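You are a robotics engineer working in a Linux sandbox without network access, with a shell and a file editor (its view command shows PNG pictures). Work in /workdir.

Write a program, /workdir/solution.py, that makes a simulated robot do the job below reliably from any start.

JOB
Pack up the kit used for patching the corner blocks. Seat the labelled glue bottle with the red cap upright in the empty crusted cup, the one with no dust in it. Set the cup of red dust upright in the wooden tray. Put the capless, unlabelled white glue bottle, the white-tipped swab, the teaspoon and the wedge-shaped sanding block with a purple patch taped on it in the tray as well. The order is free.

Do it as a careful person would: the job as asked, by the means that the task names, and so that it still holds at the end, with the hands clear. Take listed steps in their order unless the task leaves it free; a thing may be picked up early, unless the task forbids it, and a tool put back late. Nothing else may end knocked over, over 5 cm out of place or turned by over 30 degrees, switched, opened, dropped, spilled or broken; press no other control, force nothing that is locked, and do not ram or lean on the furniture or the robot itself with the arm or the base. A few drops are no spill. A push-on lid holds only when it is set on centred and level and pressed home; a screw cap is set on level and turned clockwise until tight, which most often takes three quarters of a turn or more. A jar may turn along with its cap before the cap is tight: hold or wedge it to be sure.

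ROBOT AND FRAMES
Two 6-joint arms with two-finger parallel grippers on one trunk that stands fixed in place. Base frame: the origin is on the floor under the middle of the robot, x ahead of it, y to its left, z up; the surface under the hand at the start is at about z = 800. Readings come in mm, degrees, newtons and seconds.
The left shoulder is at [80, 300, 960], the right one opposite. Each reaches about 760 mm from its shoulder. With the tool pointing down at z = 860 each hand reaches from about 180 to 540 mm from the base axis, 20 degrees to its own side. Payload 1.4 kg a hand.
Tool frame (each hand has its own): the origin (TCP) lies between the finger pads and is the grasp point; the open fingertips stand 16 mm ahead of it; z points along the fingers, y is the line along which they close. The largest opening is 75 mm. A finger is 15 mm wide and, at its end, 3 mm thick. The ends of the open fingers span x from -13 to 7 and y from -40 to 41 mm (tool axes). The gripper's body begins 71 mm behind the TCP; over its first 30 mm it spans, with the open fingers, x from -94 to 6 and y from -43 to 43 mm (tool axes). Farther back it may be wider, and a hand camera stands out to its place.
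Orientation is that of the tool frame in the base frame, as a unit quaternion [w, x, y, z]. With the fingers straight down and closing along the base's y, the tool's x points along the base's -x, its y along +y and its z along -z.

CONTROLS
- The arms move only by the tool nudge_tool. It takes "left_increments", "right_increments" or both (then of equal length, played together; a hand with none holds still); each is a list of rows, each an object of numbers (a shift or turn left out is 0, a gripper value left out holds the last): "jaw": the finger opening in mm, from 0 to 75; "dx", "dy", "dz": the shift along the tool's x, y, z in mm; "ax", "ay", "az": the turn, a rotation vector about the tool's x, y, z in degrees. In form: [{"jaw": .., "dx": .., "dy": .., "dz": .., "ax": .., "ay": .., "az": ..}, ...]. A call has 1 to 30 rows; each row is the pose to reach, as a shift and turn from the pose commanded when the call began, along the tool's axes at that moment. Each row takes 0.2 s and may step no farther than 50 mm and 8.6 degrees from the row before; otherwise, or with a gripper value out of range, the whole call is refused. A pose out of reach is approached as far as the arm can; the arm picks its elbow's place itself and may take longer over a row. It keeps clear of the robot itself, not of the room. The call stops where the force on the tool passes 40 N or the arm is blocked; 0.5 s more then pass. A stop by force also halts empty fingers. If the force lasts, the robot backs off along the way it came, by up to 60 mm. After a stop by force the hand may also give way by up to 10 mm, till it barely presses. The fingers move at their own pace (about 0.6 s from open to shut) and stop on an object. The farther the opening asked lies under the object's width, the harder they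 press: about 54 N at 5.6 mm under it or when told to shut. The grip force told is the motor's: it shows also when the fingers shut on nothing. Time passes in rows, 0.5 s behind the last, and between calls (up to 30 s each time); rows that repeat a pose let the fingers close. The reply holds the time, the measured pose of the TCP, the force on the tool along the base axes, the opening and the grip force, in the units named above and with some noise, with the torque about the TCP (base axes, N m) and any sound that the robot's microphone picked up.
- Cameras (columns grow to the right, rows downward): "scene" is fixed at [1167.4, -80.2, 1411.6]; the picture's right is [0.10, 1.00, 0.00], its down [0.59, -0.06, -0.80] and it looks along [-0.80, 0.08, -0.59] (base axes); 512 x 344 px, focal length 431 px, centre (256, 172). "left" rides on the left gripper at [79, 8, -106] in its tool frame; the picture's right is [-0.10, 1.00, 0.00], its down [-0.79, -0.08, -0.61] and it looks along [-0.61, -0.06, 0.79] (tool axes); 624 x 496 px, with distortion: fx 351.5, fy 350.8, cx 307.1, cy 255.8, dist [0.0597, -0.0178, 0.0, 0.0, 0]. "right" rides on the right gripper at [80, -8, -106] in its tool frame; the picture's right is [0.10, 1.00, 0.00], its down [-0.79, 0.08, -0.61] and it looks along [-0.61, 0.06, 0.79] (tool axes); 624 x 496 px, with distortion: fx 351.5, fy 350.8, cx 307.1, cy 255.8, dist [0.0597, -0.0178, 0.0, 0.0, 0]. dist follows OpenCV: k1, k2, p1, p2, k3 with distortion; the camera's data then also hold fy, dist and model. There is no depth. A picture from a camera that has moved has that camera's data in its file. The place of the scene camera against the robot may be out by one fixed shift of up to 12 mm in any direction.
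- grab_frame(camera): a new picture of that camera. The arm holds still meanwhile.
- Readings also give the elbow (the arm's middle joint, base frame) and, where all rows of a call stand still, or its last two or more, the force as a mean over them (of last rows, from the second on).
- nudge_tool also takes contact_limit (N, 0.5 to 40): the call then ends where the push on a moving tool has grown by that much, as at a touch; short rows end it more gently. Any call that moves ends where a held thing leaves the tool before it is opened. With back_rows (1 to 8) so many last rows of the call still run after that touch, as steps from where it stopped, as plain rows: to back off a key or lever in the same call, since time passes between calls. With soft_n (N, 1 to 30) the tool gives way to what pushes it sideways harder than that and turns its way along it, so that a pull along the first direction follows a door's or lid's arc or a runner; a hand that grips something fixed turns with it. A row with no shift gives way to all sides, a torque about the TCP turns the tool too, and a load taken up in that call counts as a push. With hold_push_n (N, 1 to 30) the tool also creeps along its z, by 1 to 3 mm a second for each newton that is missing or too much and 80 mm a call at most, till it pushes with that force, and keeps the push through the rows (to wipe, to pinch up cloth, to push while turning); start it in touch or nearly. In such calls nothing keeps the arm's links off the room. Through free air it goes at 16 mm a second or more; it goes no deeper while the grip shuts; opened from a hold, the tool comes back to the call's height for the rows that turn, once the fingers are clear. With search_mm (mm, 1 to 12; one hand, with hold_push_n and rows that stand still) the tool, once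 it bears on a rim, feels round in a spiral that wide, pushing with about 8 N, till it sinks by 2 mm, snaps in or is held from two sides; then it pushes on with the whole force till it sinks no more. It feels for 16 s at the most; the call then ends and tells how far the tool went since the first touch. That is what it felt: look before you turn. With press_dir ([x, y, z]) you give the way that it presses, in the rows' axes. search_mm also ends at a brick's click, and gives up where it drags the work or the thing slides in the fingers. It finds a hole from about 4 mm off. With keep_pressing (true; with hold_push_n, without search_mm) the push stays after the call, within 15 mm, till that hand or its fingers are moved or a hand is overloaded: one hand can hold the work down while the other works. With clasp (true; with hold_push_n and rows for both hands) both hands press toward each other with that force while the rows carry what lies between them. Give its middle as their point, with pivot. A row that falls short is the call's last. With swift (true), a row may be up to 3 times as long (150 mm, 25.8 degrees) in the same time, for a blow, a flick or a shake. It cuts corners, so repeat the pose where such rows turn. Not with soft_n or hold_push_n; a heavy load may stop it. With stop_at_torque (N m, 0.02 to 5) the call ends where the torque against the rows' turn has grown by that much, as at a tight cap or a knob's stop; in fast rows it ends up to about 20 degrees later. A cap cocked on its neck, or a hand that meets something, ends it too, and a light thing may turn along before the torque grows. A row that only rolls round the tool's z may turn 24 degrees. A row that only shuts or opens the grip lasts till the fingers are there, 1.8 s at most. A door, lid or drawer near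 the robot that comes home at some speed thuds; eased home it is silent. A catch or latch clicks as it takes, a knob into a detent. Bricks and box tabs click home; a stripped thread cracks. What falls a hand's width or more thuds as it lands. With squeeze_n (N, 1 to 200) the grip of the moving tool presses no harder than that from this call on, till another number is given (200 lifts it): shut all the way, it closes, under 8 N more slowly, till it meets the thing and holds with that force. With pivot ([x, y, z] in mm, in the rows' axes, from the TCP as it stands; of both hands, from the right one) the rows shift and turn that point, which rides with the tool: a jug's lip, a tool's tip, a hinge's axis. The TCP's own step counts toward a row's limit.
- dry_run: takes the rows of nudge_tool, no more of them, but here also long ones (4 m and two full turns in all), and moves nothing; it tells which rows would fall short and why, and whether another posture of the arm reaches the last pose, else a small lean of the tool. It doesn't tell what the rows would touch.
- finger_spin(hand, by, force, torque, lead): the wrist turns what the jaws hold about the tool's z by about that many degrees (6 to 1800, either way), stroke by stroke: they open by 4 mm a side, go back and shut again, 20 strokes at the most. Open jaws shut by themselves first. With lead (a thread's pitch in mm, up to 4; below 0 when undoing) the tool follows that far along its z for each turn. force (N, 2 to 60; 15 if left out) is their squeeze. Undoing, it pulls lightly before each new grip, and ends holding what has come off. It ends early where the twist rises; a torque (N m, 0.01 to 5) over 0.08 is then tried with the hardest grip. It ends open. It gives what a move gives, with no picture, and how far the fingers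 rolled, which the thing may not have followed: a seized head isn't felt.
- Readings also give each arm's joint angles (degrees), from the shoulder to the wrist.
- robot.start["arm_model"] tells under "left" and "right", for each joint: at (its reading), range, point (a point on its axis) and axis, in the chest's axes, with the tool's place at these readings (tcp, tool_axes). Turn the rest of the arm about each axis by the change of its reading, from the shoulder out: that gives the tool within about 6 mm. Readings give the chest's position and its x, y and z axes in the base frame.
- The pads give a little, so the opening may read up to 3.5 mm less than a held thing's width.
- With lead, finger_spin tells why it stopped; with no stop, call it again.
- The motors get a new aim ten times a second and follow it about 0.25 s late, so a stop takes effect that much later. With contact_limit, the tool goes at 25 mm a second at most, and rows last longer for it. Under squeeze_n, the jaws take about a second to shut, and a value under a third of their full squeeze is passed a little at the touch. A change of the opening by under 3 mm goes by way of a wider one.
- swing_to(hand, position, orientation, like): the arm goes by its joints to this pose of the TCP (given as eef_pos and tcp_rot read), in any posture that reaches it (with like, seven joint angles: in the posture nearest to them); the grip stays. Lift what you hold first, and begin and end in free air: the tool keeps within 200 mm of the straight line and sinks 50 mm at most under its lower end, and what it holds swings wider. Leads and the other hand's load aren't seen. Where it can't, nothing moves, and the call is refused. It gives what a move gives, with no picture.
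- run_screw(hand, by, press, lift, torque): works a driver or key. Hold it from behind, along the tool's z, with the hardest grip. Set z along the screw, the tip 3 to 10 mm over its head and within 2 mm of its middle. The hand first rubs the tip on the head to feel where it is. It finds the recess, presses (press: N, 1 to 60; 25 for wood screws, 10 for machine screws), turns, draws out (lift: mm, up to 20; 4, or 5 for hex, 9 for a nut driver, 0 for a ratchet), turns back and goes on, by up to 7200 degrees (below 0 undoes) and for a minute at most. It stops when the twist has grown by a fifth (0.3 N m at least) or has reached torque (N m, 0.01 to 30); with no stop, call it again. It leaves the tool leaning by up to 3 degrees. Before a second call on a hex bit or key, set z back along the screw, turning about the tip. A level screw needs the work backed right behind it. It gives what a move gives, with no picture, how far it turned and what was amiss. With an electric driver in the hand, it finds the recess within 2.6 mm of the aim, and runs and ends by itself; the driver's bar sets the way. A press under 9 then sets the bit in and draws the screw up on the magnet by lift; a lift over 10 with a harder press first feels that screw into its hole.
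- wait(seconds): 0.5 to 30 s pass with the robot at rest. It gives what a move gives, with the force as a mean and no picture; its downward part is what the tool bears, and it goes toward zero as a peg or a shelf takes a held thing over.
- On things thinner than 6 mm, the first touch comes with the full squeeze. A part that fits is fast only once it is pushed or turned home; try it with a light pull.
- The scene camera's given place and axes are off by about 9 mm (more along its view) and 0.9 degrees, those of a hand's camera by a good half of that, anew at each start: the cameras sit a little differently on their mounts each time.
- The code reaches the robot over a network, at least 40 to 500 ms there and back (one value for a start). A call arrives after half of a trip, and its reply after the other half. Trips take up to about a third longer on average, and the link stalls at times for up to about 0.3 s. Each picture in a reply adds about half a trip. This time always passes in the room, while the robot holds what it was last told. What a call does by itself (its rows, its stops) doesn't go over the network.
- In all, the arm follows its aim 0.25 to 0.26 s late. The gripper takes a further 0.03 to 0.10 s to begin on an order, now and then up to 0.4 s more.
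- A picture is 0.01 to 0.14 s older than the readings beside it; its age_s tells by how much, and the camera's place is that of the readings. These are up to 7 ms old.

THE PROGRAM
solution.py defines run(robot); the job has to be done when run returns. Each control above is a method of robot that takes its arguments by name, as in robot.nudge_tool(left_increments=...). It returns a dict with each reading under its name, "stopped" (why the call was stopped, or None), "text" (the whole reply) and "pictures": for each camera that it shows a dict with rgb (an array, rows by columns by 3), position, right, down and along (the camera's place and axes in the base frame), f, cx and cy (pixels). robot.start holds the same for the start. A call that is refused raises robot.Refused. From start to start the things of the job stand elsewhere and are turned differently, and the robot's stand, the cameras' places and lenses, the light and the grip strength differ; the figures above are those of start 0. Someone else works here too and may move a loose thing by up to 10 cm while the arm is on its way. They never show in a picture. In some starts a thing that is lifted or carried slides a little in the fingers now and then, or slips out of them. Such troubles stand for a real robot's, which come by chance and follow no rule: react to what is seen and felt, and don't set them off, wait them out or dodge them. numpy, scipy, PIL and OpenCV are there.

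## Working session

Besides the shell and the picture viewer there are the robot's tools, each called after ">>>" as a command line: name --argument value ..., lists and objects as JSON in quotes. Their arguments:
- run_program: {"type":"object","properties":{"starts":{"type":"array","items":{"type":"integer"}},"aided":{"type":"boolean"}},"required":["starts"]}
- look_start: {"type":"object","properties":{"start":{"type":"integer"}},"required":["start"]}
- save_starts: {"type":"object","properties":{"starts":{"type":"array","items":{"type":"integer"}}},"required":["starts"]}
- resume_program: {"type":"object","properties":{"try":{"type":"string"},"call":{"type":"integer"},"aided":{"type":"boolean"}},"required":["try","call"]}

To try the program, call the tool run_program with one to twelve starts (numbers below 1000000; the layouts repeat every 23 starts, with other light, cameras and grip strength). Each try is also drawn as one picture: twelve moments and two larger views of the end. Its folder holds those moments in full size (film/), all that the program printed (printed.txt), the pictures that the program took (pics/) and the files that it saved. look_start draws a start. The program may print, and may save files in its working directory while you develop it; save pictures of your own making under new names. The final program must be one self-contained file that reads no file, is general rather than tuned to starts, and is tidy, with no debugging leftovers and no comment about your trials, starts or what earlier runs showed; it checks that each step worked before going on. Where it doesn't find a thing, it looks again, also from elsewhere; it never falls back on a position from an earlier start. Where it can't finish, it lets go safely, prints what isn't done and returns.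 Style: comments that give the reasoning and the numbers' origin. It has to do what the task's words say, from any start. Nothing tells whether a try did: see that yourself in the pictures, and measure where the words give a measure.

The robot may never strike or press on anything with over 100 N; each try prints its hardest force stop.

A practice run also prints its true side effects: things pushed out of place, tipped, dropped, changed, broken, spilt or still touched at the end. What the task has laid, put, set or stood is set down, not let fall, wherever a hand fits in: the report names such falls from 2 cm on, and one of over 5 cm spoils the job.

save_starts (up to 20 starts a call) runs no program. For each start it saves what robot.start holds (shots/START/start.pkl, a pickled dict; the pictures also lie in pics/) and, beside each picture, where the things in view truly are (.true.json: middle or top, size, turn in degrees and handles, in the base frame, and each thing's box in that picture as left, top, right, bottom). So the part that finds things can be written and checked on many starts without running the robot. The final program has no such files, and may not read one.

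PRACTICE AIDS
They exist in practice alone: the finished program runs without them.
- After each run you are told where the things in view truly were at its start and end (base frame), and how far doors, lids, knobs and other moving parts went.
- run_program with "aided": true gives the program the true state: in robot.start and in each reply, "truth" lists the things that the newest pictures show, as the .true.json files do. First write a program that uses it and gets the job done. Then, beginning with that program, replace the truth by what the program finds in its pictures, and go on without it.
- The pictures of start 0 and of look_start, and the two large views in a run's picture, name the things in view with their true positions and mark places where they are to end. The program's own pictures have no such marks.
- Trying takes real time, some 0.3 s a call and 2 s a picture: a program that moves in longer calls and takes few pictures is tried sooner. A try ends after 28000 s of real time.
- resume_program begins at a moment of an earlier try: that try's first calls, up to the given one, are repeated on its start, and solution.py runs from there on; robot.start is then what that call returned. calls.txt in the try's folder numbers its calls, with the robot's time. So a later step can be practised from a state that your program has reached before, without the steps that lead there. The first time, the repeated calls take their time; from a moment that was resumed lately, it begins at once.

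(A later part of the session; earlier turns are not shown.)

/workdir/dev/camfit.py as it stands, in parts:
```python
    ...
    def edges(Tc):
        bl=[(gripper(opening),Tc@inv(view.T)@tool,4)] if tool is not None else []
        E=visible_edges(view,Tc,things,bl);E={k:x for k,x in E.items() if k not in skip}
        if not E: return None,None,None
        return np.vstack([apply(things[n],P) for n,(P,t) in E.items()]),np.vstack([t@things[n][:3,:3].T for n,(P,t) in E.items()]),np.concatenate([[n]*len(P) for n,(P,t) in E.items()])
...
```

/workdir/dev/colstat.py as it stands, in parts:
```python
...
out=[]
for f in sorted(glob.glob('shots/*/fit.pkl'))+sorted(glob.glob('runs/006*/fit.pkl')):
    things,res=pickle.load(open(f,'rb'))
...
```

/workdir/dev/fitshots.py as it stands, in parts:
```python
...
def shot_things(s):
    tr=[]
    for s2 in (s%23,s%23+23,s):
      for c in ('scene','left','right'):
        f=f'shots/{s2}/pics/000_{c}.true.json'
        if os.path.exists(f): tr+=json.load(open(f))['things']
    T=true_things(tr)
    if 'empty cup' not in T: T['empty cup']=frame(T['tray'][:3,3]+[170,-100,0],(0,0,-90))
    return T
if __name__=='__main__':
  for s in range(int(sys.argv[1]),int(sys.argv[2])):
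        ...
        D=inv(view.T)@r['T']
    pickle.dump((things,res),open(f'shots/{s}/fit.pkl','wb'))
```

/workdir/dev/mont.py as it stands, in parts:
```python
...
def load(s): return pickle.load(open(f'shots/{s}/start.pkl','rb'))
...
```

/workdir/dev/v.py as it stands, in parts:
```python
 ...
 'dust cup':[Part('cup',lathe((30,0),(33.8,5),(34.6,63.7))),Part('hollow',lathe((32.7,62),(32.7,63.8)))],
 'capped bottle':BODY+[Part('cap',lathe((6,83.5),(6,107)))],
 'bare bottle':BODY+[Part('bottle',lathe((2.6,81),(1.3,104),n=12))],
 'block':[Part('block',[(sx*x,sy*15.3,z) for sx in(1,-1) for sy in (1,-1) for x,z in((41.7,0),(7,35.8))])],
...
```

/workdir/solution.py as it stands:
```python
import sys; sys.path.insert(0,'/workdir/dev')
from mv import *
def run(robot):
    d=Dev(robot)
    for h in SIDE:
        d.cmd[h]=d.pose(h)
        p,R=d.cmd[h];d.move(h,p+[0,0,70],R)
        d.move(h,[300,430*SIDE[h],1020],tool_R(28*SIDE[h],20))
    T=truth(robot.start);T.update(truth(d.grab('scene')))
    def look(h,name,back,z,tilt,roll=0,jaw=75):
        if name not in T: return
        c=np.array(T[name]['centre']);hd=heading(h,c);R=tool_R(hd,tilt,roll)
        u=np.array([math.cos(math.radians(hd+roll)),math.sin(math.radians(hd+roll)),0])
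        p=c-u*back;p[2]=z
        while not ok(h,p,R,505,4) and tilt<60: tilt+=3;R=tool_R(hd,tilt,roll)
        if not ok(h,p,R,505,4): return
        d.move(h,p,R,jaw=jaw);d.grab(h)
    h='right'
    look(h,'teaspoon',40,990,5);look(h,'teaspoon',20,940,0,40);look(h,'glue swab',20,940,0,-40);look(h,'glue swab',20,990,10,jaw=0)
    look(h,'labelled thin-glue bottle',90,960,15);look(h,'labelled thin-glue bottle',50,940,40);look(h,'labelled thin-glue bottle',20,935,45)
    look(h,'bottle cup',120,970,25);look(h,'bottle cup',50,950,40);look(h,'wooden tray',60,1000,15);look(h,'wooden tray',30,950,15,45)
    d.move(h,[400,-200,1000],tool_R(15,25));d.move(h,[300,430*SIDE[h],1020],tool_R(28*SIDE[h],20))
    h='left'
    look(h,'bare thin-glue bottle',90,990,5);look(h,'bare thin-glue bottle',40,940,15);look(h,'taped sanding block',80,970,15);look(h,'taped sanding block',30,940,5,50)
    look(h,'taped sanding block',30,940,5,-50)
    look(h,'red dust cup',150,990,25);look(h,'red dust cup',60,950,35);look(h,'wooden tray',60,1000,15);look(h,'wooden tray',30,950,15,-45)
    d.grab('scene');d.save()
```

```bash
cd /workdir && cat > src/a_geometry.py <<'E'
import itertools
import math

import cv2
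import numpy as np
from numpy.linalg import inv, norm
from scipy.spatial import ConvexHull
from scipy.spatial.transform import Rotation

BENCH = 800.0  # height of the work surface, from the task
SIDE = {"left": 1, "right": -1}
rng = np.random.default_rng(0)


# ---------------------------------------------------------------- poses
# A pose is a 4 x 4 matrix (mm); turns are rotation vectors in degrees.
# The helpers also take stacks of poses, so that many can be tried at once.

def vec(*components):
    return np.stack(np.broadcast_arrays(*components), -1).astype(float)


def unit(v):
    return v / (norm(v, axis=-1, keepdims=True) + 1e-9)


def frame(position=(0, 0, 0), turn=(0, 0, 0)):
    position, turn = np.broadcast_arrays(position, turn)
    pose = np.zeros(position.shape[:-1] + (4, 4))
    matrices = Rotation.from_rotvec(np.radians(turn).reshape(-1, 3)).as_matrix()
    pose[..., :3, :3] = matrices.reshape(position.shape + (3,))
    pose[..., :3, 3] = position
    pose[..., 3, 3] = 1
    return pose


def shift(x=0, y=0, z=0):
    return frame(vec(x, y, z))


def spin(x=0, y=0, z=0):
    return frame(turn=vec(x, y, z))


def from_six(six):
    return frame(six[..., :3], six[..., 3:])


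def to_six(pose):
    return np.r_[pose[:3, 3], Rotation.from_matrix(pose[:3, :3]).as_rotvec(degrees=True)]


def apply(pose, points):
    """Points (n x 3) of a pose's own frame, in the frame that the pose is given in."""
    return np.asarray(points, float) @ np.swapaxes(pose[..., :3, :3], -1, -2) + pose[..., None, :3, 3]


def apart(a, b):
    """Distance (mm) and angle (degrees) between two poses."""
    six = to_six(inv(a) @ b)
    return norm(six[:3]), norm(six[3:])


def lean(pose):
    """How far a pose's z is off the vertical, in degrees."""
    return np.degrees(np.arccos(np.clip(pose[..., 2, 2], -1, 1)))


def grid(*axes):
    return np.array(list(itertools.product(*axes)), float)


# ---------------------------------------------------------------- shapes
# Sizes were measured from pictures of the things. A thing's frame stands at the middle of
# its foot, with z up and x along its length.

class Part:
    """A convex piece of one colour."""

    def __init__(self, colour, corners):
        self.colour, self.corners = colour, np.array(corners, float)
        hull = ConvexHull(self.corners)
        self.planes = np.unique(hull.equations.round(5), axis=0)
        normals = hull.equations[:, :3]
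        self.edges = np.array([
            (self.corners[face[k - 1]], self.corners[face[k - 2]], normals[i], normals[j])
            for i, face in enumerate(hull.simplices) for k, j in enumerate(hull.neighbors[i])
            if i < j and normals[i] @ normals[j] < 0.99999])
        low, high = hull.min_bound, hull.max_bound
        self.middle, self.radius = (low + high) / 2, norm(high - low) / 2
        self.halo = min(0.3 * np.median(high - low), 10)  # how far beside it colours are compared
        points = np.random.default_rng(0).uniform(low, high, (4000, 3))
        self.filling = points[(points @ self.planes[:, :3].T + self.planes[:, 3]).max(1) < 0][:24]

    def edge_samples(self, eye, spacing):
        """Points and directions along the outline and the sharp creases seen from the eye."""
        a, b, n1, n2 = self.edges.transpose(1, 0, 2)
        front1, front2 = ((eye - a) * n1).sum(1) > 0, ((eye - a) * n2).sum(1) > 0
        seen = (front1 != front2) | (front1 & ((n1 * n2).sum(1) < 0.75))
        a, b = a[seen], b[seen]
        ends = np.cumsum(norm(b - a, axis=1))
        at = np.arange(spacing / 2, ends.max(initial=0), spacing)
        i = np.searchsorted(ends, at)
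        along = unit(b - a)[i]
        return b[i] - along * (ends[i] - at)[:, None], along

    def entry(self, eye, points, margin=0.0):
        """Where the ray from the eye (0) through each point (1) enters the part; inf for a miss."""
        depth = np.full(len(points), np.inf)
        near = norm(np.cross(unit(points - eye), self.middle - eye), axis=1) < self.radius + 2 * abs(margin)
        outside = self.planes[:, :3] @ eye + self.planes[:, 3] - margin
        closing = (eye - points[near]) @ self.planes[:, :3].T + 1e-9
        t = outside / closing
        enters = np.where(closing > 0, t, 0).max(1).clip(0)
        depth[near] = np.where(enters < np.where(closing < 0, t, np.inf).min(1), enters, np.inf)
        return depth


def lathe(*rings, sides=24):
    """Corners of a round piece from (radius, height) pairs."""
    angle = np.arange(sides) * 2 * np.pi / sides
    return np.vstack([vec(r * np.cos(angle), r * np.sin(angle), z) for r, z in rings])


def rod(height, *rings):
    """The same, lying along x at a height."""
    return lathe(*rings, sides=10)[:, [2, 0, 1]] + (0, 0, height)


def tray_parts():
    corners = [(1, 1), (-1, 1), (-1, -1), (1, -1)]
    profile = [(104.2, 84, 1), (104.2, 84, 49), (96.5, 76.3, 49), (95.8, 75.6, 8)]
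    walls = [Part("tray", [(i * x, j * y, z) for i, j in (corners[k], corners[k - 1]) for x, y, z in profile])
             for k in range(4)]
    return walls + [Part("tray", grid((-96.5, 96.5), (-76.3, 76.3), (1, 7.9)))]


def finger_parts(opening):
    """The slender ends of both fingers, in the tool frame; rows are (z, least x, thickness)."""
    sections = [(16, 1, 2.2), (12, -9, 3), (-7, -20, 5)]
    return [Part("hand", [(x, side * (opening / 2 + y), z) for z, back, thick in sections
                          for x in (7, back) for y in (0, thick)]) for side in (1, -1)]


def hand_parts(opening):
    """All that the hand hides in its own camera: fingers and body, a little too large."""
    sections = [(16, -8, 3), (-8, -24, 7), (-50, -88, 26), (-60, -88, 28)]
    fingers = [Part("hand", [(x, side * (opening / 2 + y), z) for z, back, thick in sections
                             for x in (8, back) for y in (0, thick)]) for side in (1, -1)]
    return fingers + [Part("hand", grid((-94, 8), (-65, 65), (-58, -100)))]


TRAY, CUP, DUST, BLOCK, SWAB, SPOON = "tray", "empty cup", "dust cup", "sanding block", "swab", "teaspoon"
CAPPED, BARE = "labelled bottle", "capless bottle"
BOTTLE = [Part("white", lathe((12.5, 0), (16.4, 3), (16.4, 49), (13.5, 58), (9, 66), (6.3, 73))),
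          Part("white", lathe((6.3, 72), (5.8, 81), sides=12))]
PARTS = {
    TRAY: tray_parts(),
    CUP: [Part("cup", lathe((35, 0), (39.3, 5), (40.3, 61.7))), Part("cup", lathe((38.3, 60), (38.3, 61.8)))],
    DUST: [Part("cup", lathe((30, 0), (33.8, 5), (34.6, 63.7))), Part("dust", lathe((32.7, 62), (32.7, 63.8)))],
    CAPPED: BOTTLE + [Part("cap", lathe((6, 83.5), (6, 107), sides=12))],
    BARE: BOTTLE + [Part("white", lathe((2.6, 81), (1.3, 104), sides=8))],
    BLOCK: [Part("block", [(i * x, y, z) for i in (1, -1) for y in (-15.3, 15.3) for x, z in ((41.7, 0), (7, 35.8))]),
            Part("patch", [(-x, y, 43 - 1.032 * x + t) for x in (13, 39) for y in (-12, 12) for t in (-1, 0.3)])],
    SWAB: [Part("stick", rod(3.5, (2.1, -86), (2.1, 68))),
           Part("white", rod(4.5, (2.5, 64.5), (4.1, 70), (4.6, 76), (3.7, 82), (1, 86)))],
    SPOON: [Part("steel", lathe((1, 9.7), (0.6, 2)) * (22.5, 14.2, 1) + (48, 0, 0)),
            Part("steel", [(x, i * y, z + t) for x, y, z in ((25, 2, 12), (-64, 5, 1), (-70, 3, 1))
                           for i in (1, -1) for t in (0, 1)])],
}
ROUND = (CUP, DUST, CAPPED, BARE)
E
cat > src/b_vision.py <<'E'


# ---------------------------------------------------------------- pictures
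# Colours are taken as logarithms and against the bench in the same picture, which takes out
# exposure and colour cast. Channels: brightness, warmth log(R/B), pinkness log(R B / G G).
COLOURS = {  # mean and spread of each surface, measured over many lights
    "bench": ((-0.06, 0.00, 0.000), (0.22, 0.035, 0.018)),
    "tray": ((-0.10, 0.33, -0.080), (0.45, 0.090, 0.035)),
    "cup": ((-0.35, 0.03, -0.050), (0.35, 0.080, 0.022)),
    "dust": ((-0.65, 0.26, 0.150), (0.35, 0.120, 0.060)),
    "white": ((0.18, -0.21, -0.035), (0.32, 0.065, 0.035)),
    "cap": ((-0.55, 0.72, 0.640), (0.45, 0.280, 0.220)),
    "block": ((0.17, 0.03, -0.050), (0.25, 0.100, 0.030)),
    "patch": ((0.10, -0.03, 0.130), (0.30, 0.090, 0.055)),
    "stick": ((0.00, 0.27, -0.160), (0.25, 0.130, 0.070)),
    "steel": ((-0.30, -0.13, -0.025), (0.45, 0.060, 0.035)),
    "hand": ((-1.40, -0.22, -0.020), (0.50, 0.160, 0.060)),
}
# Each search starts from blobs: (colour, the blob's place on the thing, its radius, turns to try).
BLOBS = {
    TRAY: ("tray", (0, 0, 25), 60, range(0, 180, 30)),
    CUP: ("cup", (0, 0, 33), 30, [0]),
    DUST: ("cup", (0, 0, 33), 28, [0]),
    CAPPED: ("white", (0, 0, 35), 16, [0]),
    BARE: ("white", (0, 0, 35), 16, [0]),
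    BLOCK: ("block", (0, 0, 15), 18, range(0, 360, 30)),
    SWAB: ("white", (76, 0, 5), 5, range(0, 360, 30)),
    SPOON: ("steel", (48, 0, 7), 12, range(0, 360, 30)),
}


class View:
    """One picture, with its camera's pose and the known things that stand in the way."""

    def __init__(self, picture, pose, blockers):
        self.pose, self.blockers = pose, blockers  # blockers: name -> (parts, pose)
        self.focal = np.array([picture["f"], picture.get("fy", picture["f"])])
        self.centre = np.array([picture["cx"], picture["cy"]]) - 0.5
        self.dist = picture.get("dist", (0, 0))[:2]
        self.size = np.array(picture["rgb"].shape[1::-1])
        logs = np.log(cv2.GaussianBlur(picture["rgb"].astype(np.float32), (0, 0), 0.8) + 8)
        red, green, blue = cv2.split(logs)
        self.colour = np.dstack([logs.mean(2), red - blue, red + blue - 2 * green])
        # Edges of hue count too: wood on wood differs little in brightness.
        layers = np.dstack([logs.mean(2), 3 * cv2.GaussianBlur(np.dstack([red - green, green - blue]), (0, 0), 0.9)])
        gx, gy = cv2.Sobel(layers, -1, 1, 0) / 8, cv2.Sobel(layers, -1, 0, 1) / 8
        self.tensor = np.dstack([(gx * gx).sum(2), (gx * gy).sum(2), (gy * gy).sum(2)])
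        self.maps = {}

    def balance(self, bench_points):
        """Take the bench's colour as zero; False if too little of it shows."""
        bench_points = bench_points[self.shows(bench_points)]
        if len(bench_points) < 12:
            return False
        self.colour -= np.median(self.sample(self.colour, self.pixels(bench_points)), axis=0)
        return True

    def pixels(self, points, pose=np.eye(4)):
        seen = apply(inv(self.pose) @ pose, points)
        flat = seen[..., :2] / np.maximum(seen[..., 2:], 1)
        r2 = np.minimum((flat * flat).sum(-1, keepdims=True), 2.5)
        return flat * (1 + self.dist[0] * r2 + self.dist[1] * r2 * r2) * self.focal + self.centre

    def shows(self, points, but=None):
        """Which points are in the picture and hidden by no known thing, but for the named one."""
        pixels = self.pixels(points)
        shown = ((pixels > 3) & (pixels < self.size - 4)).all(1) & (apply(inv(self.pose), points)[:, 2] > 20)
        for name, (parts, pose) in self.blockers.items():
            if name != but:
                eye, local = (inv(pose) @ self.pose)[:3, 3], apply(inv(pose), points)
                for part in parts:
                    shown &= part.entry(eye, local, 1.0 if name == "hand" else -0.5) > 1
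        return shown

    @staticmethod
    def sample(image, pixels):
        where = pixels.reshape(-1, pixels.shape[-2], 2).astype(np.float32)
        values = cv2.remap(image, where, None, cv2.INTER_LINEAR, borderMode=cv2.BORDER_REPLICATE)
        return values.reshape(pixels.shape[:-1] + image.shape[2:])

    def density(self, colour):
        """Student's t around the colour's mean: its long tails allow for glare and shade."""
        mean, spread = np.array(COLOURS[colour], np.float32)
        d = (self.colour - mean) / spread
        return (1 + np.einsum("ijk,ijk->ij", d, d) / 4) ** -3.5 / spread.prod()

    def likeness(self, colour):
        """For each pixel, the chance that it has this colour and not the bench's, the tray's or just any."""
        if colour not in self.maps:
            if "bench" not in self.maps:
                self.maps.update(bench=self.density("bench"), wood=self.density("tray"))
            own = self.density(colour)
            rivals = self.maps["bench"] + (colour not in ("tray", "stick")) * self.maps["wood"] + 6
            self.maps[colour] = own / (own + rivals)
        return self.maps[colour]

    def edge(self, pixels, normals):
        """Strength of an edge that runs square to the normal, less what runs along it."""
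        t, nx, ny = self.sample(self.tensor, pixels), normals[..., 0], normals[..., 1]
        across = t[..., 0] * nx * nx + 2 * t[..., 1] * nx * ny + t[..., 2] * ny * ny
        return (np.sqrt(abs(across)) - np.sqrt(abs(t[..., 0] + t[..., 2] - across))).clip(0)


def sureness(strength):
    """Edge strength on a scale from 0 to 1; the grain of the wood stays under the half."""
    return strength / (strength + 0.02)


class Outline:
    """What a thing near a pose must show in a view: edges, and probes of colour on and beside it."""

    def __init__(self, view, name, pose, parts=None, spacing=5):
        self.view, parts = view, parts or PARTS[name]
        eye = (inv(pose) @ view.pose)[:3, 3]
        self.pixel = norm(eye - parts[0].middle) / view.focal[0]  # mm that a pixel covers
        step = max(spacing * self.pixel, spacing * parts[0].radius / 100)
        samples = [part.edge_samples(eye, step) for part in parts]
        points, along = (np.vstack(column) for column in zip(*samples))
        probes = [part.filling for part in parts]
        for part, (at, direction) in zip(parts, samples):
            aside = unit(np.cross(direction, at - eye)) * max(part.halo, 3 * self.pixel)
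            probes += [(at + aside)[::2], (at - aside)[::2]]
        probes = np.vstack(probes)

        front = np.min([part.entry(eye, points, -0.4) for part in parts], axis=0) > 1
        shown = front & view.shows(apply(pose, points), name)
        self.points, self.along = points[shown], along[shown]
        self.share = shown.sum() / max(front.sum(), 1)  # how much of the thing is in sight

        depth = np.array([part.entry(eye, probes) for part in parts])
        colours = np.array([part.colour for part in parts])[depth.argmin(0)]
        colours = np.where(np.isfinite(depth.min(0)), colours, "")
        shown = view.shows(apply(pose, probes), name)
        self.beside = probes[shown & (colours == "")]
        self.on = {colour: probes[shown & (colours == colour)] for colour in dict.fromkeys(p.colour for p in parts)}
        self.usable = len(self.points) >= 8 and len(self.beside) >= 3

    def normals(self, poses):
        pixels = self.view.pixels(self.points, poses)
        return pixels, unit(self.view.pixels(self.points + self.along, poses) - pixels)[..., ::-1] * (1, -1)

    def colour_fit(self, poses):
        """Its colours on it, less its main colour beside it. A part out of sight counts as doubtful."""
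        view = self.view
        fits = [view.sample(view.likeness(colour), view.pixels(probes, poses)).mean(-1) if len(probes) >= 3
                else np.full(poses.shape[:-2], 0.3) for colour, probes in self.on.items()]
        main = view.likeness(next(iter(self.on)))
        return np.mean(fits, axis=0) - 0.7 * view.sample(main, view.pixels(self.beside, poses)).mean(-1)

    def edge_fit(self, poses):
        return sureness(self.view.edge(*self.normals(poses))).mean(-1)

    def score(self, poses):
        """Edges and colours together; a small visible share can agree by chance, so it is worth less."""
        return (self.edge_fit(poses) + 0.7 * self.colour_fit(poses)) * min(1, 0.6 + 0.6 * self.share)


def climb(view, name, pose, axes, spread, rounds, parts=None):
    """Random search round a pose. It shifts and turns along `axes` (a frame on the thing) by
    about `spread`, less each round. Gives the best score and pose."""
    score = 0.0
    for i in range(rounds):
        outline = Outline(view, name, pose, parts)
        if not outline.usable:
            return 0.0, pose
        steps = rng.normal(size=(200, 6)) * spread * 0.5 ** i
        steps[0] = 0
        poses = pose @ axes @ from_six(steps) @ inv(axes)
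        scores = outline.score(poses)
        score, pose = scores.max(), poses[scores.argmax()]
    return score, pose


def blobs(view, name, low, high, level):
    """The likeliest places of a thing's blob within a rectangle of a level surface."""
    colour, place, radius, _ = BLOBS[name]
    step = max(2.5, radius / 5)
    xs, ys = (np.arange(a - 2 * radius, b + 2 * radius, step) for a, b in zip(low, high))
    points = vec(xs[:, None], ys, level + place[2])
    pixels = view.pixels(points)
    plan = view.sample(view.likeness(colour), pixels) * ((pixels > 0) & (pixels < view.size)).all(-1)
    blur = 0.7 * radius / step
    blob = cv2.GaussianBlur(plan, (0, 0), blur) - 0.7 * cv2.GaussianBlur(plan, (0, 0), 2.5 * blur)
    peak = (blob == cv2.dilate(blob, np.ones((9, 9)))) & (blob > 0.03)
    peak &= ((points[..., :2] >= low) & (points[..., :2] <= high)).all(-1)
    return points[peak][np.argsort(-blob[peak])]


def search(view, name, low, high, level, barred=lambda pose: False, most=6):
    """Find a thing standing anywhere in a rectangle at a height. Gives the best score and pose."""
    _, place, radius, turns = BLOBS[name]
    axes, turning = shift(*place), name not in ROUND
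    spread = np.array([0.4 * radius, 0.4 * radius, 0, 0, 0, 12 * turning])
    tries = []
    for point in [p for p in blobs(view, name, low, high, level) if not barred(frame(p))][:most]:
        tries += [climb(view, name, frame(point, (0, 0, turn)) @ inv(axes), axes, spread, 1) for turn in turns]
    tries = [climb(view, name, pose, axes, spread * 0.6, 5) for _, pose in sorted(tries, key=lambda t: -t[0])[:most]]
    return max([t for t in tries if not barred(t[1])], key=lambda t: t[0], default=(0.0, None))


def measure(view, name, pose, parts=None):
    """Fit all six freedoms of a thing to the edges near its outline.

    Gives the pose and rows A, z that sum up the evidence: A d = z +- 1 for a further small
    move d of the thing. A single picture leaves some freedoms open, and A says which."""
    loose = np.diag(1 / np.array([10, 10, 10, 3, 3, 3.0]) ** 2)  # only keeps open freedoms from wandering
    start = pose
    for reach in (5, 4, 3, 2.5, 2):  # pixels searched on either side of the outline
        outline = Outline(view, name, pose, parts, spacing=3)
        if not outline.usable:
            return None
        pixels, normals = outline.normals(pose)
        offsets = np.arange(-reach, reach + 0.1, 0.25)
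        across = pixels[:, None] + offsets[:, None] * normals[:, None]
        sideways = normals[:, None, ::-1] * (1, -1)
        strength = np.mean([view.edge(across + k * sideways, normals[:, None]) for k in (-1.5, 0, 1.5)], axis=0)
        best = (strength * np.exp(-0.5 * (offsets / reach) ** 2)).argmax(1)
        found = offsets[best]
        trust = sureness(strength[np.arange(len(best)), best]) ** 2 * (abs(found) < reach)
        moved = view.pixels(outline.points, pose @ from_six(0.05 * np.eye(6)))
        slope = ((moved - pixels) * normals).sum(-1).T / 0.05
        step = np.zeros(6)
        for _ in range(4):
            weight = 0.5 * trust / (1 + ((found - slope @ step) / (reach / 3)) ** 2)
            information = slope.T @ (slope * weight[:, None])
            pull = slope.T @ (weight * found)
            step = np.linalg.solve(information + loose, pull - loose @ to_six(inv(start) @ pose))
        pose = pose @ from_six(step)
    # However many edges agree, the shapes are true only to about half a pixel, 1 % in size
    # (and so in distance) and a degree or so; a long thing's turn is better known.
    sight = (inv(pose) @ view.pose)[:3, 3]
    floor = np.diag([0.3 ** 2 + (0.4 * outline.pixel) ** 2] * 3 + [(60 / np.ptp(outline.points, axis=0).max()) ** 2] * 3)
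    floor[:3, :3] += np.outer(sight, sight) * 0.01 ** 2
    damp = inv(np.eye(6) + information @ floor)
    values, vectors = np.linalg.eigh(damp @ information)
    roots = np.sqrt(values.clip(1e-6))
    return pose, roots[:, None] * vectors.T, vectors.T @ damp @ (pull - information @ step) / roots
E
cat > build.py <<'E'
import glob,sys
src=''.join(open(f).read() for f in sorted(glob.glob('/workdir/src/[a-z]_*.py')))
open('/workdir/dev/sol.py','w').write(src)
mode=sys.argv[1] if len(sys.argv)>1 else None
if mode=='final': open('/workdir/solution.py','w').write(src)
elif mode: open('/workdir/solution.py','w').write(src+'\n\n'+open(f'/workdir/dev/{mode}.py').read())
E
cat > dev/u.py <<'E'
import sys,os; sys.path.insert(0,'/workdir/dev'); os.environ['OMP_NUM_THREADS']=os.environ['OPENBLAS_NUM_THREADS']='1'
import pickle,glob,json,time,cv2,numpy as np
cv2.setNumThreads(1)
np.set_printoptions(suppress=True,linewidth=200,precision=2)
from sol import *
import sol
NAMES={'wooden tray':TRAY,'bottle cup':CUP,'red dust cup':DUST,'labelled thin-glue bottle':CAPPED,'bare thin-glue bottle':BARE,'taped sanding block':BLOCK,'glue swab':SWAB,'teaspoon':SPOON}
OLD={'tray':TRAY,'empty cup':CUP,'dust cup':DUST,'capped bottle':CAPPED,'bare bottle':BARE,'block':BLOCK,'swab':SWAB,'spoon':SPOON}
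def fits(pattern):
    for f in sorted(glob.glob(pattern),key=lambda s:(len(s),s)):
        things,res=pickle.load(open(f,'rb'));things={OLD[k]:v for k,v in things.items()}
        for r in res:
            p=dict(r['p']);p['rgb']=cv2.imread(r['f'].replace('../',''))[:,:,::-1].copy()
            yield things,r,p
def bench_points(things):
    t=things[TRAY][:3,3];return grid(np.arange(-90,200,12)+t[0],np.arange(-450,330,15)+t[1],[800])
def draw(view,rgb,things,scale=1,col=(0,255,0),im=None,parts=None):
    if im is None: im=cv2.resize(rgb[:,:,::-1].copy(),None,fx=scale,fy=scale,interpolation=cv2.INTER_CUBIC)
    for n,T in things.items():
        o=Outline(view,n,T,parts,spacing=4)
        for u in (view.pixels(o.points,T)+.5)*scale-.5: cv2.circle(im,(int(u[0]*16),int(u[1]*16)),12,col,-1,cv2.LINE_AA,4)
    return im
E
python3 build.py && python3 - <<'E'
import sys; sys.path.insert(0,'dev')
from u import *
ims=[]
L=[x for x in fits('shots/[0358]/fit.pkl')][:2]+[x for x in fits('runs/006_start21/fit.pkl') if x[1]['f'][-13:-4] in('015_right','/039_left')]
for things,r,p in L:
    bl={n:(PARTS[n],T) for n,T in things.items()}
    if r['tool'] is not None: bl['hand']=(hand_parts(r['opening']),r['T']@inv(r['T0'])@r['tool'])
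    t=time.time();v=View(p,r['T'],bl);v.balance(bench_points(things));print(time.time()-t)
    row=[p['rgb'][:,:,::-1]]
    for cs in (('tray','cup','white'),('patch','block','steel'),('dust','stick','cap')):
        row.append((np.dstack([v.likeness(c) for c in cs[::-1]])*255).astype(np.uint8))
    print(time.time()-t)
    if r['tool'] is not None: row=[cv2.resize(i[::-1,::-1],(480,380)) for i in row]
    else: row=[cv2.resize(i,(480,322)) for i in row]
    ims.append(np.hstack(row))
cv2.imwrite('view/s.png',np.vstack(ims))
E
```

```text
0.04213118553161621
0.1002047061920166
0.03811931610107422
0.09438371658325195
0.061258554458618164
0.19330668449401855
0.06507682800292969
0.16513705253601074
```

View /workdir/view/s.png

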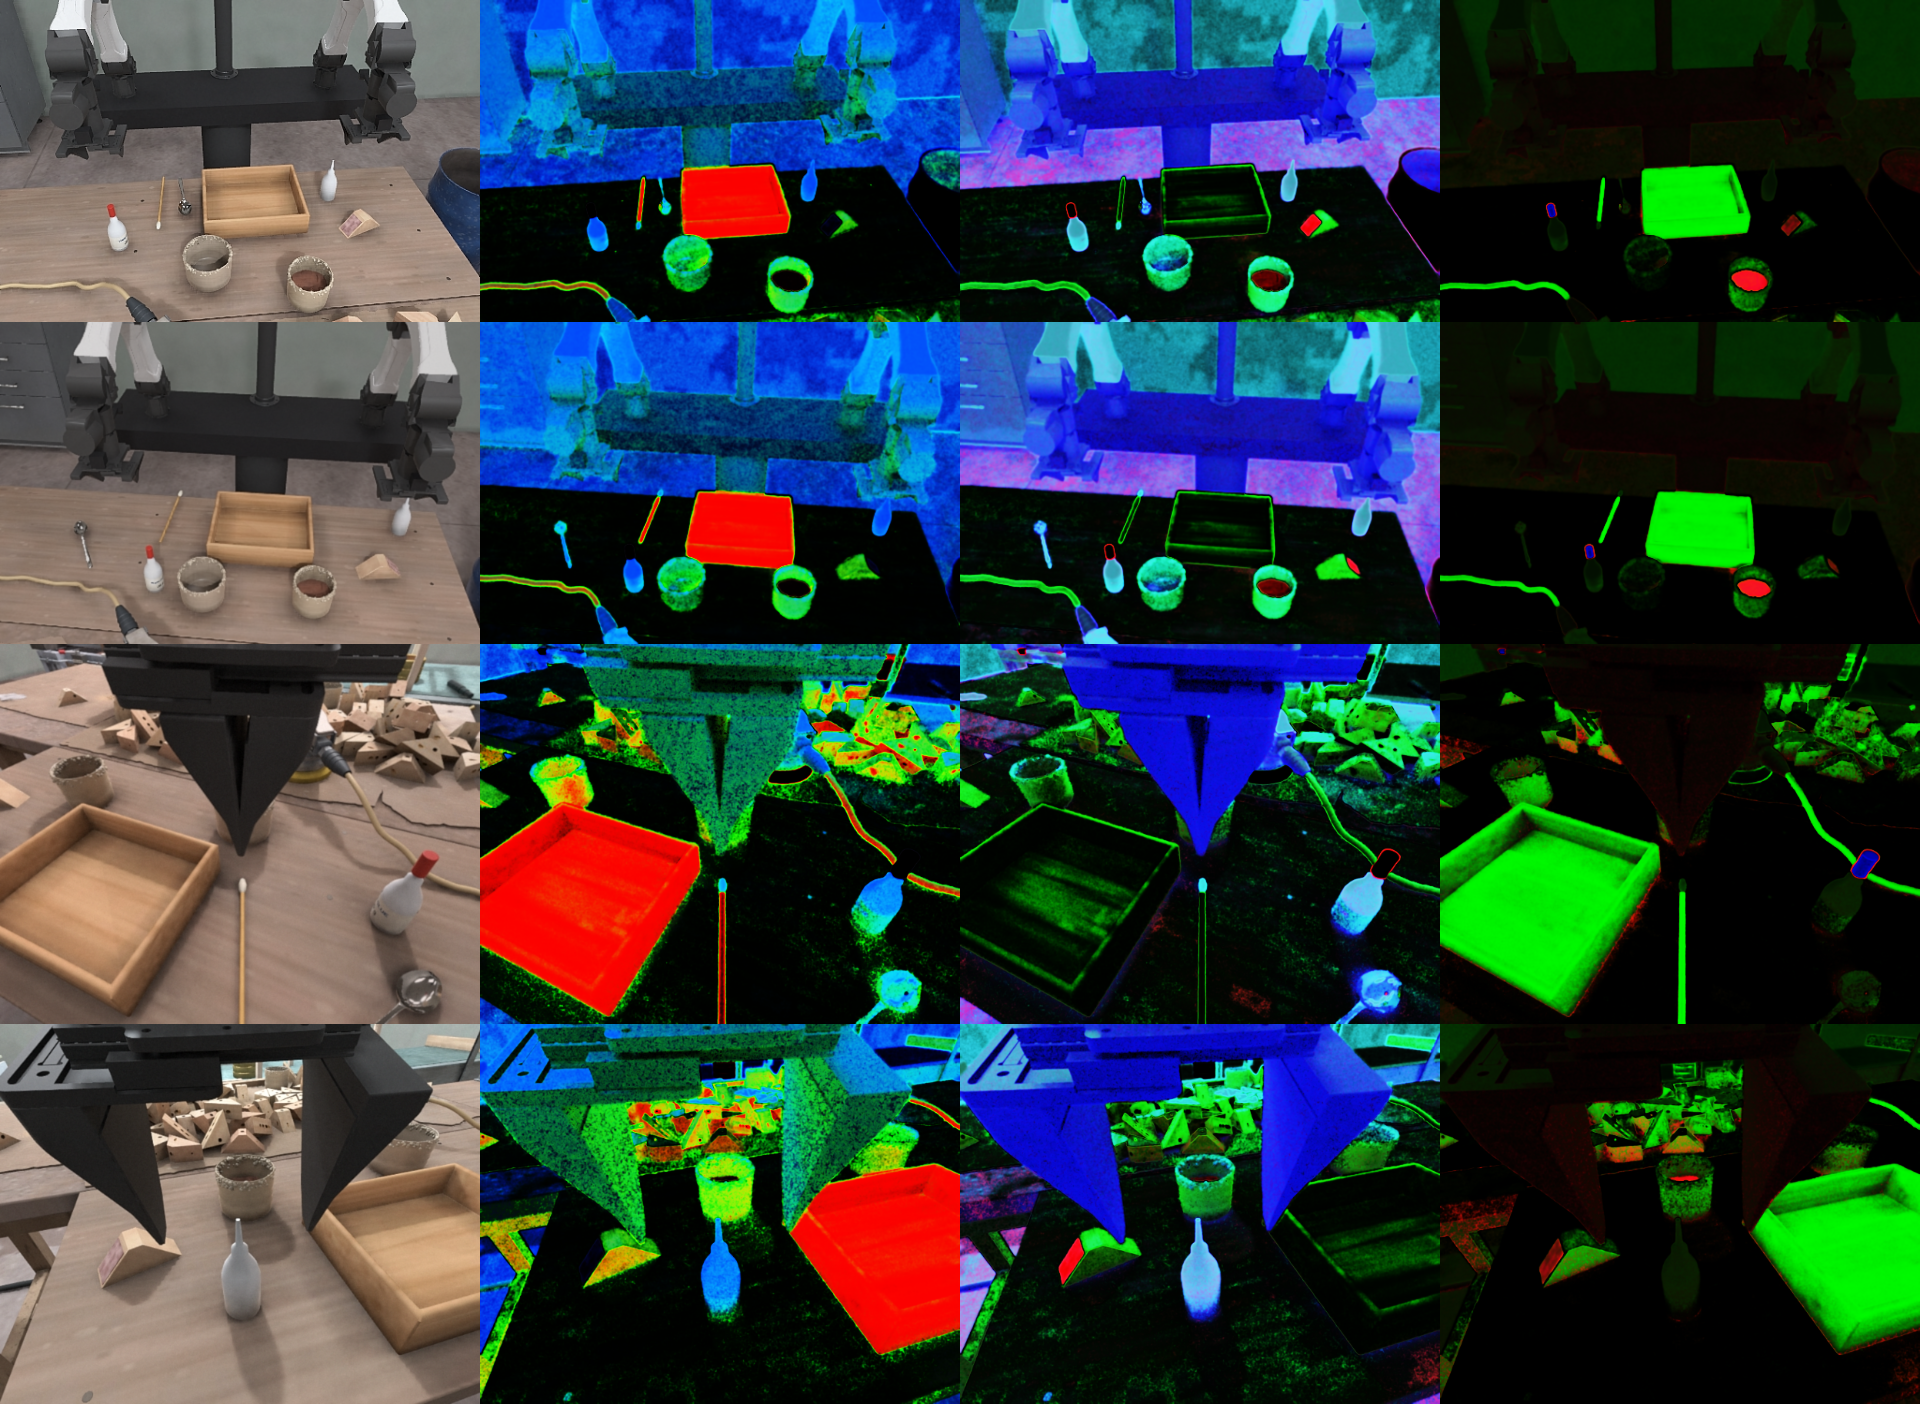

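```bash
cd /workdir && cat > dev/t_search.py <<'E'
from u import *
def err(name,T,G):
    d=norm(T[:2,3]-G[:2,3]);a=np.degrees(np.arctan2(T[1,0],T[0,0])-np.arctan2(G[1,0],G[0,0]))
    m=180 if name in(TRAY,BLOCK) else 360
    return d,0 if name in ROUND else abs((a+m/2)%m-m/2)
def job(x):
    things,r,p=x;t0=time.time()
    v=View(p,r['T0'],{});v.balance(grid(np.arange(440,740,12),np.arange(-380,320,15),[800]))
    out={};found={}
    for n in (TRAY,CUP,DUST,CAPPED,BARE,BLOCK,SWAB,SPOON):
        def barred(T):
            for m,G in found.items():
                l=(inv(G)@T)[:2,3]
                if (abs(l)<(104,84)).all() if m==TRAY else norm(l)<(45 if m in(CUP,DUST) else 22): return True
            return False
        s,T=search(v,n,(280,-480),(810,450),800,barred)
        if T is None: out[n]=(0,999,0,0,0);continue
        o=Outline(v,n,T)
        out[n]=(s,*err(n,T,things[n]),o.edge_fit(T),o.colour_fit(T)) if n in things and o.usable else (s,-1,0,0,0)
        if s>.6: found[n]=T;v.blockers[n]=(PARTS[n],T)
        if n in things:
            # the best rival
            G=things[n];b2=barred
            s2,T2=search(v,n,(280,-480),(810,450),800,lambda T:norm(T[:2,3]-G[:2,3])<(110 if n in(SWAB,SPOON,TRAY) else 60) or any((abs((inv(Q)@T)[:2,3])<(104,84)).all() if m==TRAY else norm((inv(Q)@T)[:2,3])<(45 if m in(CUP,DUST) else 22) for m,Q in found.items() if m!=n))
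            out[n]+=(s2,)
    return r['f'],out,time.time()-t0
if __name__=='__main__':
    from multiprocessing import Pool
    L=list(fits('shots/*/fit.pkl'))
    R=Pool(2).map(job,L)
    pickle.dump(R,open('dev/search.pkl','wb'))
    print('time',np.mean([r[2] for r in R]))
    for n in PARTS:
        A=np.array([r[1][n] for r in R if len(r[1][n])==6]);good=(A[:,1]<35)&(A[:,2]<10)
        print('%-16s'%n,good.sum(),len(A),'score',np.percentile(A[good,0],[0,10,50]),'edge',np.percentile(A[good,3],[0,50]),'col',np.percentile(A[good,4],[0,50]),'rival',np.percentile(A[:,5],[50,90,100]),'err',np.percentile(A[good,1],[50,100]),np.percentile(A[good,2],[50,100]))
        for r in R:
            a=r[1][n]
            if not(a[1]<35 and a[2]<10) or a[1]<0: print('     ',r[0].split('/')[1],np.array(a))
E
time python3 dev/t_search.py
```

```text
time 7.93036225438118
tray             37 40 score [1.07 1.22 1.33] edge [0.61 0.72] col [0.55 0.86] rival [0.35 0.58 0.62] err [14.25 31.18] [0.48 1.84]
      30 [ 1.16 53.96  0.22  0.63  0.75  0.62]
      33 [ 1.12 44.62  0.15  0.58  0.78  0.35]
      34 [ 1.28 36.87  0.31  0.7   0.82  0.34]
empty cup        37 40 score [1.06 1.12 1.21] edge [0.68 0.76] col [0.47 0.66] rival [1.04 1.14 1.25] err [12.54 33.78] [0. 0.]
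      10 [  1.16 151.02   0.     0.78   0.55   1.16]
      30 [  1.25 131.04   0.     0.79   0.65   1.25]
      33 [  1.17 159.77   0.     0.81   0.52   1.17]
dust cup         33 40 score [1.06 1.12 1.23] edge [0.68 0.76] col [0.48 0.67] rival [0.56 0.68 0.74] err [13.37 26.03] [0. 0.]
      2 [  0.53 520.28   0.     0.45   0.03   0.48]
      10 [  0.58 117.5    0.     0.5    0.1    0.58]
      22 [  0.52 351.87   0.     0.49   0.04   0.52]
      23 [ 1.27 36.67  0.    0.8   0.68  0.65]
      30 [  0.56 198.14   0.     0.55   0.02   0.56]
      33 [  0.55 121.14   0.     0.47   0.1    0.54]
      34 [  0.55 175.8    0.     0.58  -0.     0.59]
labelled bottle  39 40 score [1.13 1.21 1.29] edge [0.65 0.77] col [0.62 0.74] rival [0.98 1.07 1.14] err [12.81 33.59] [0. 0.]
      30 [ 1.3  44.66  0.    0.76  0.77  1.08]
capless bottle   35 40 score [1.   1.14 1.31] edge [0.58 0.73] col [0.43 0.86] rival [0.81 0.92 1.11] err [13.4  31.86] [0. 0.]
      9 [ 1.36 36.62  0.    0.73  0.91  0.9 ]
      23 [ 1.36 44.85  0.    0.7   0.94  0.79]
      30 [ 1.46 51.1   0.    0.8   0.94  0.9 ]
      33 [ 1.45 45.75  0.    0.81  0.92  0.72]
      34 [ 1.35 39.15  0.    0.73  0.88  0.85]
sanding block    34 40 score [0.98 1.08 1.24] edge [0.6  0.72] col [0.41 0.76] rival [0.82 0.92 0.99] err [13.38 28.94] [1.49 5.87]
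      9 [ 1.21 38.21  1.08  0.69  0.73  0.83]
      23 [ 1.32 46.72  1.78  0.78  0.78  0.  ]
      30 [ 1.18 44.42  2.76  0.8   0.53  0.84]
      32 [  0.9  332.74  16.82   0.75   0.33   0.91]
      33 [ 1.24 51.08  0.72  0.67  0.82  0.87]
      34 [ 1.35 38.77  3.52  0.77  0.83  0.  ]
swab             32 40 score [1.2  1.3  1.36] edge [0.64 0.79] col [0.7 0.8] rival [1.02 1.13 1.19] err [12.98 32.99] [0.52 1.82]
      3 [  1.14  70.37 179.08   0.67   0.67   0.97]
      5 [  1.12 401.36 132.04   0.79   0.5    1.12]
      11 [  0.99  60.53 175.58   0.69   0.43   1.01]
      24 [  1.01 225.69  75.08   0.66   0.5    1.01]
      26 [  0.89 197.89 135.97   0.59   0.42   0.89]
      30 [  1.05 458.45  95.42   0.72   0.47   1.04]
      33 [ 1.29 38.42  0.69  0.79  0.71  1.01]
      34 [  1.07  35.78 177.09   0.58   0.7    1.05]
teaspoon         32 40 score [1.04 1.15 1.22] edge [0.55 0.69] col [0.44 0.76] rival [1.04 1.14 1.21] err [13.1  34.12] [1.02 6.29]
      11 [  1.21 253.89  44.76   0.78   0.61   1.21]
      12 [  1.17 100.47 156.25   0.78   0.55   1.14]
      23 [ 1.3  35.25  1.6   0.76  0.77  1.14]
      24 [  1.01 196.63 120.19   0.68   0.48   1.01]
      26 [  1.01 165.73 123.99   0.65   0.52   1.01]
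      30 [  1.09 139.7  171.5    0.73   0.51   1.05]
      34 [ 1.14 39.07  1.51  0.72  0.59  0.99]
      35 [  1.06 392.25  99.93   0.75   0.44   1.06]
real	2m46.216s
user	5m13.355s
sys	0m0.919s
```

```bash
cd /workdir && python3 - <<'E'
import sys; sys.path.insert(0,'dev')
from u import *
ims=[]
for s in (3,5,11,12,24,26,30,32,35):
  for things,r,p in fits(f'shots/{s}/fit.pkl'):
    v=View(p,r['T0'],{});v.balance(grid(np.arange(440,740,12),np.arange(-380,320,15),[800]))
    found={}
    for n in (TRAY,CUP,DUST,CAPPED,BARE,BLOCK,SWAB,SPOON):
        def barred(T):
            for m,G in found.items():
                l=(inv(G)@T)[:2,3]
                if (abs(l)<(104,84)).all() if m==TRAY else norm(l)<(45 if m in(CUP,DUST) else 22): return True
            return False
        sc,T=search(v,n,(280,-480),(810,450),800,barred)
        if sc>.6: found[n]=T;v.blockers[n]=(PARTS[n],T)
    im=draw(v,p['rgb'],{n:found[n] for n in (SWAB,) if n in found},1.25)
    im=draw(v,p['rgb'],{n:found[n] for n in (SPOON,) if n in found},1.25,(0,0,255),im)
    im=draw(v,p['rgb'],{n:found[n] for n in (BLOCK,) if n in found},1.25,(255,0,0),im)
    cv2.putText(im,str(s),(4,20),0,.7,(0,255,255),2);ims.append(im)
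cv2.imwrite('view/s.png',np.vstack([np.hstack(ims[i:i+3]) for i in (0,3,6)]))
E
```

```text
(no output)
```

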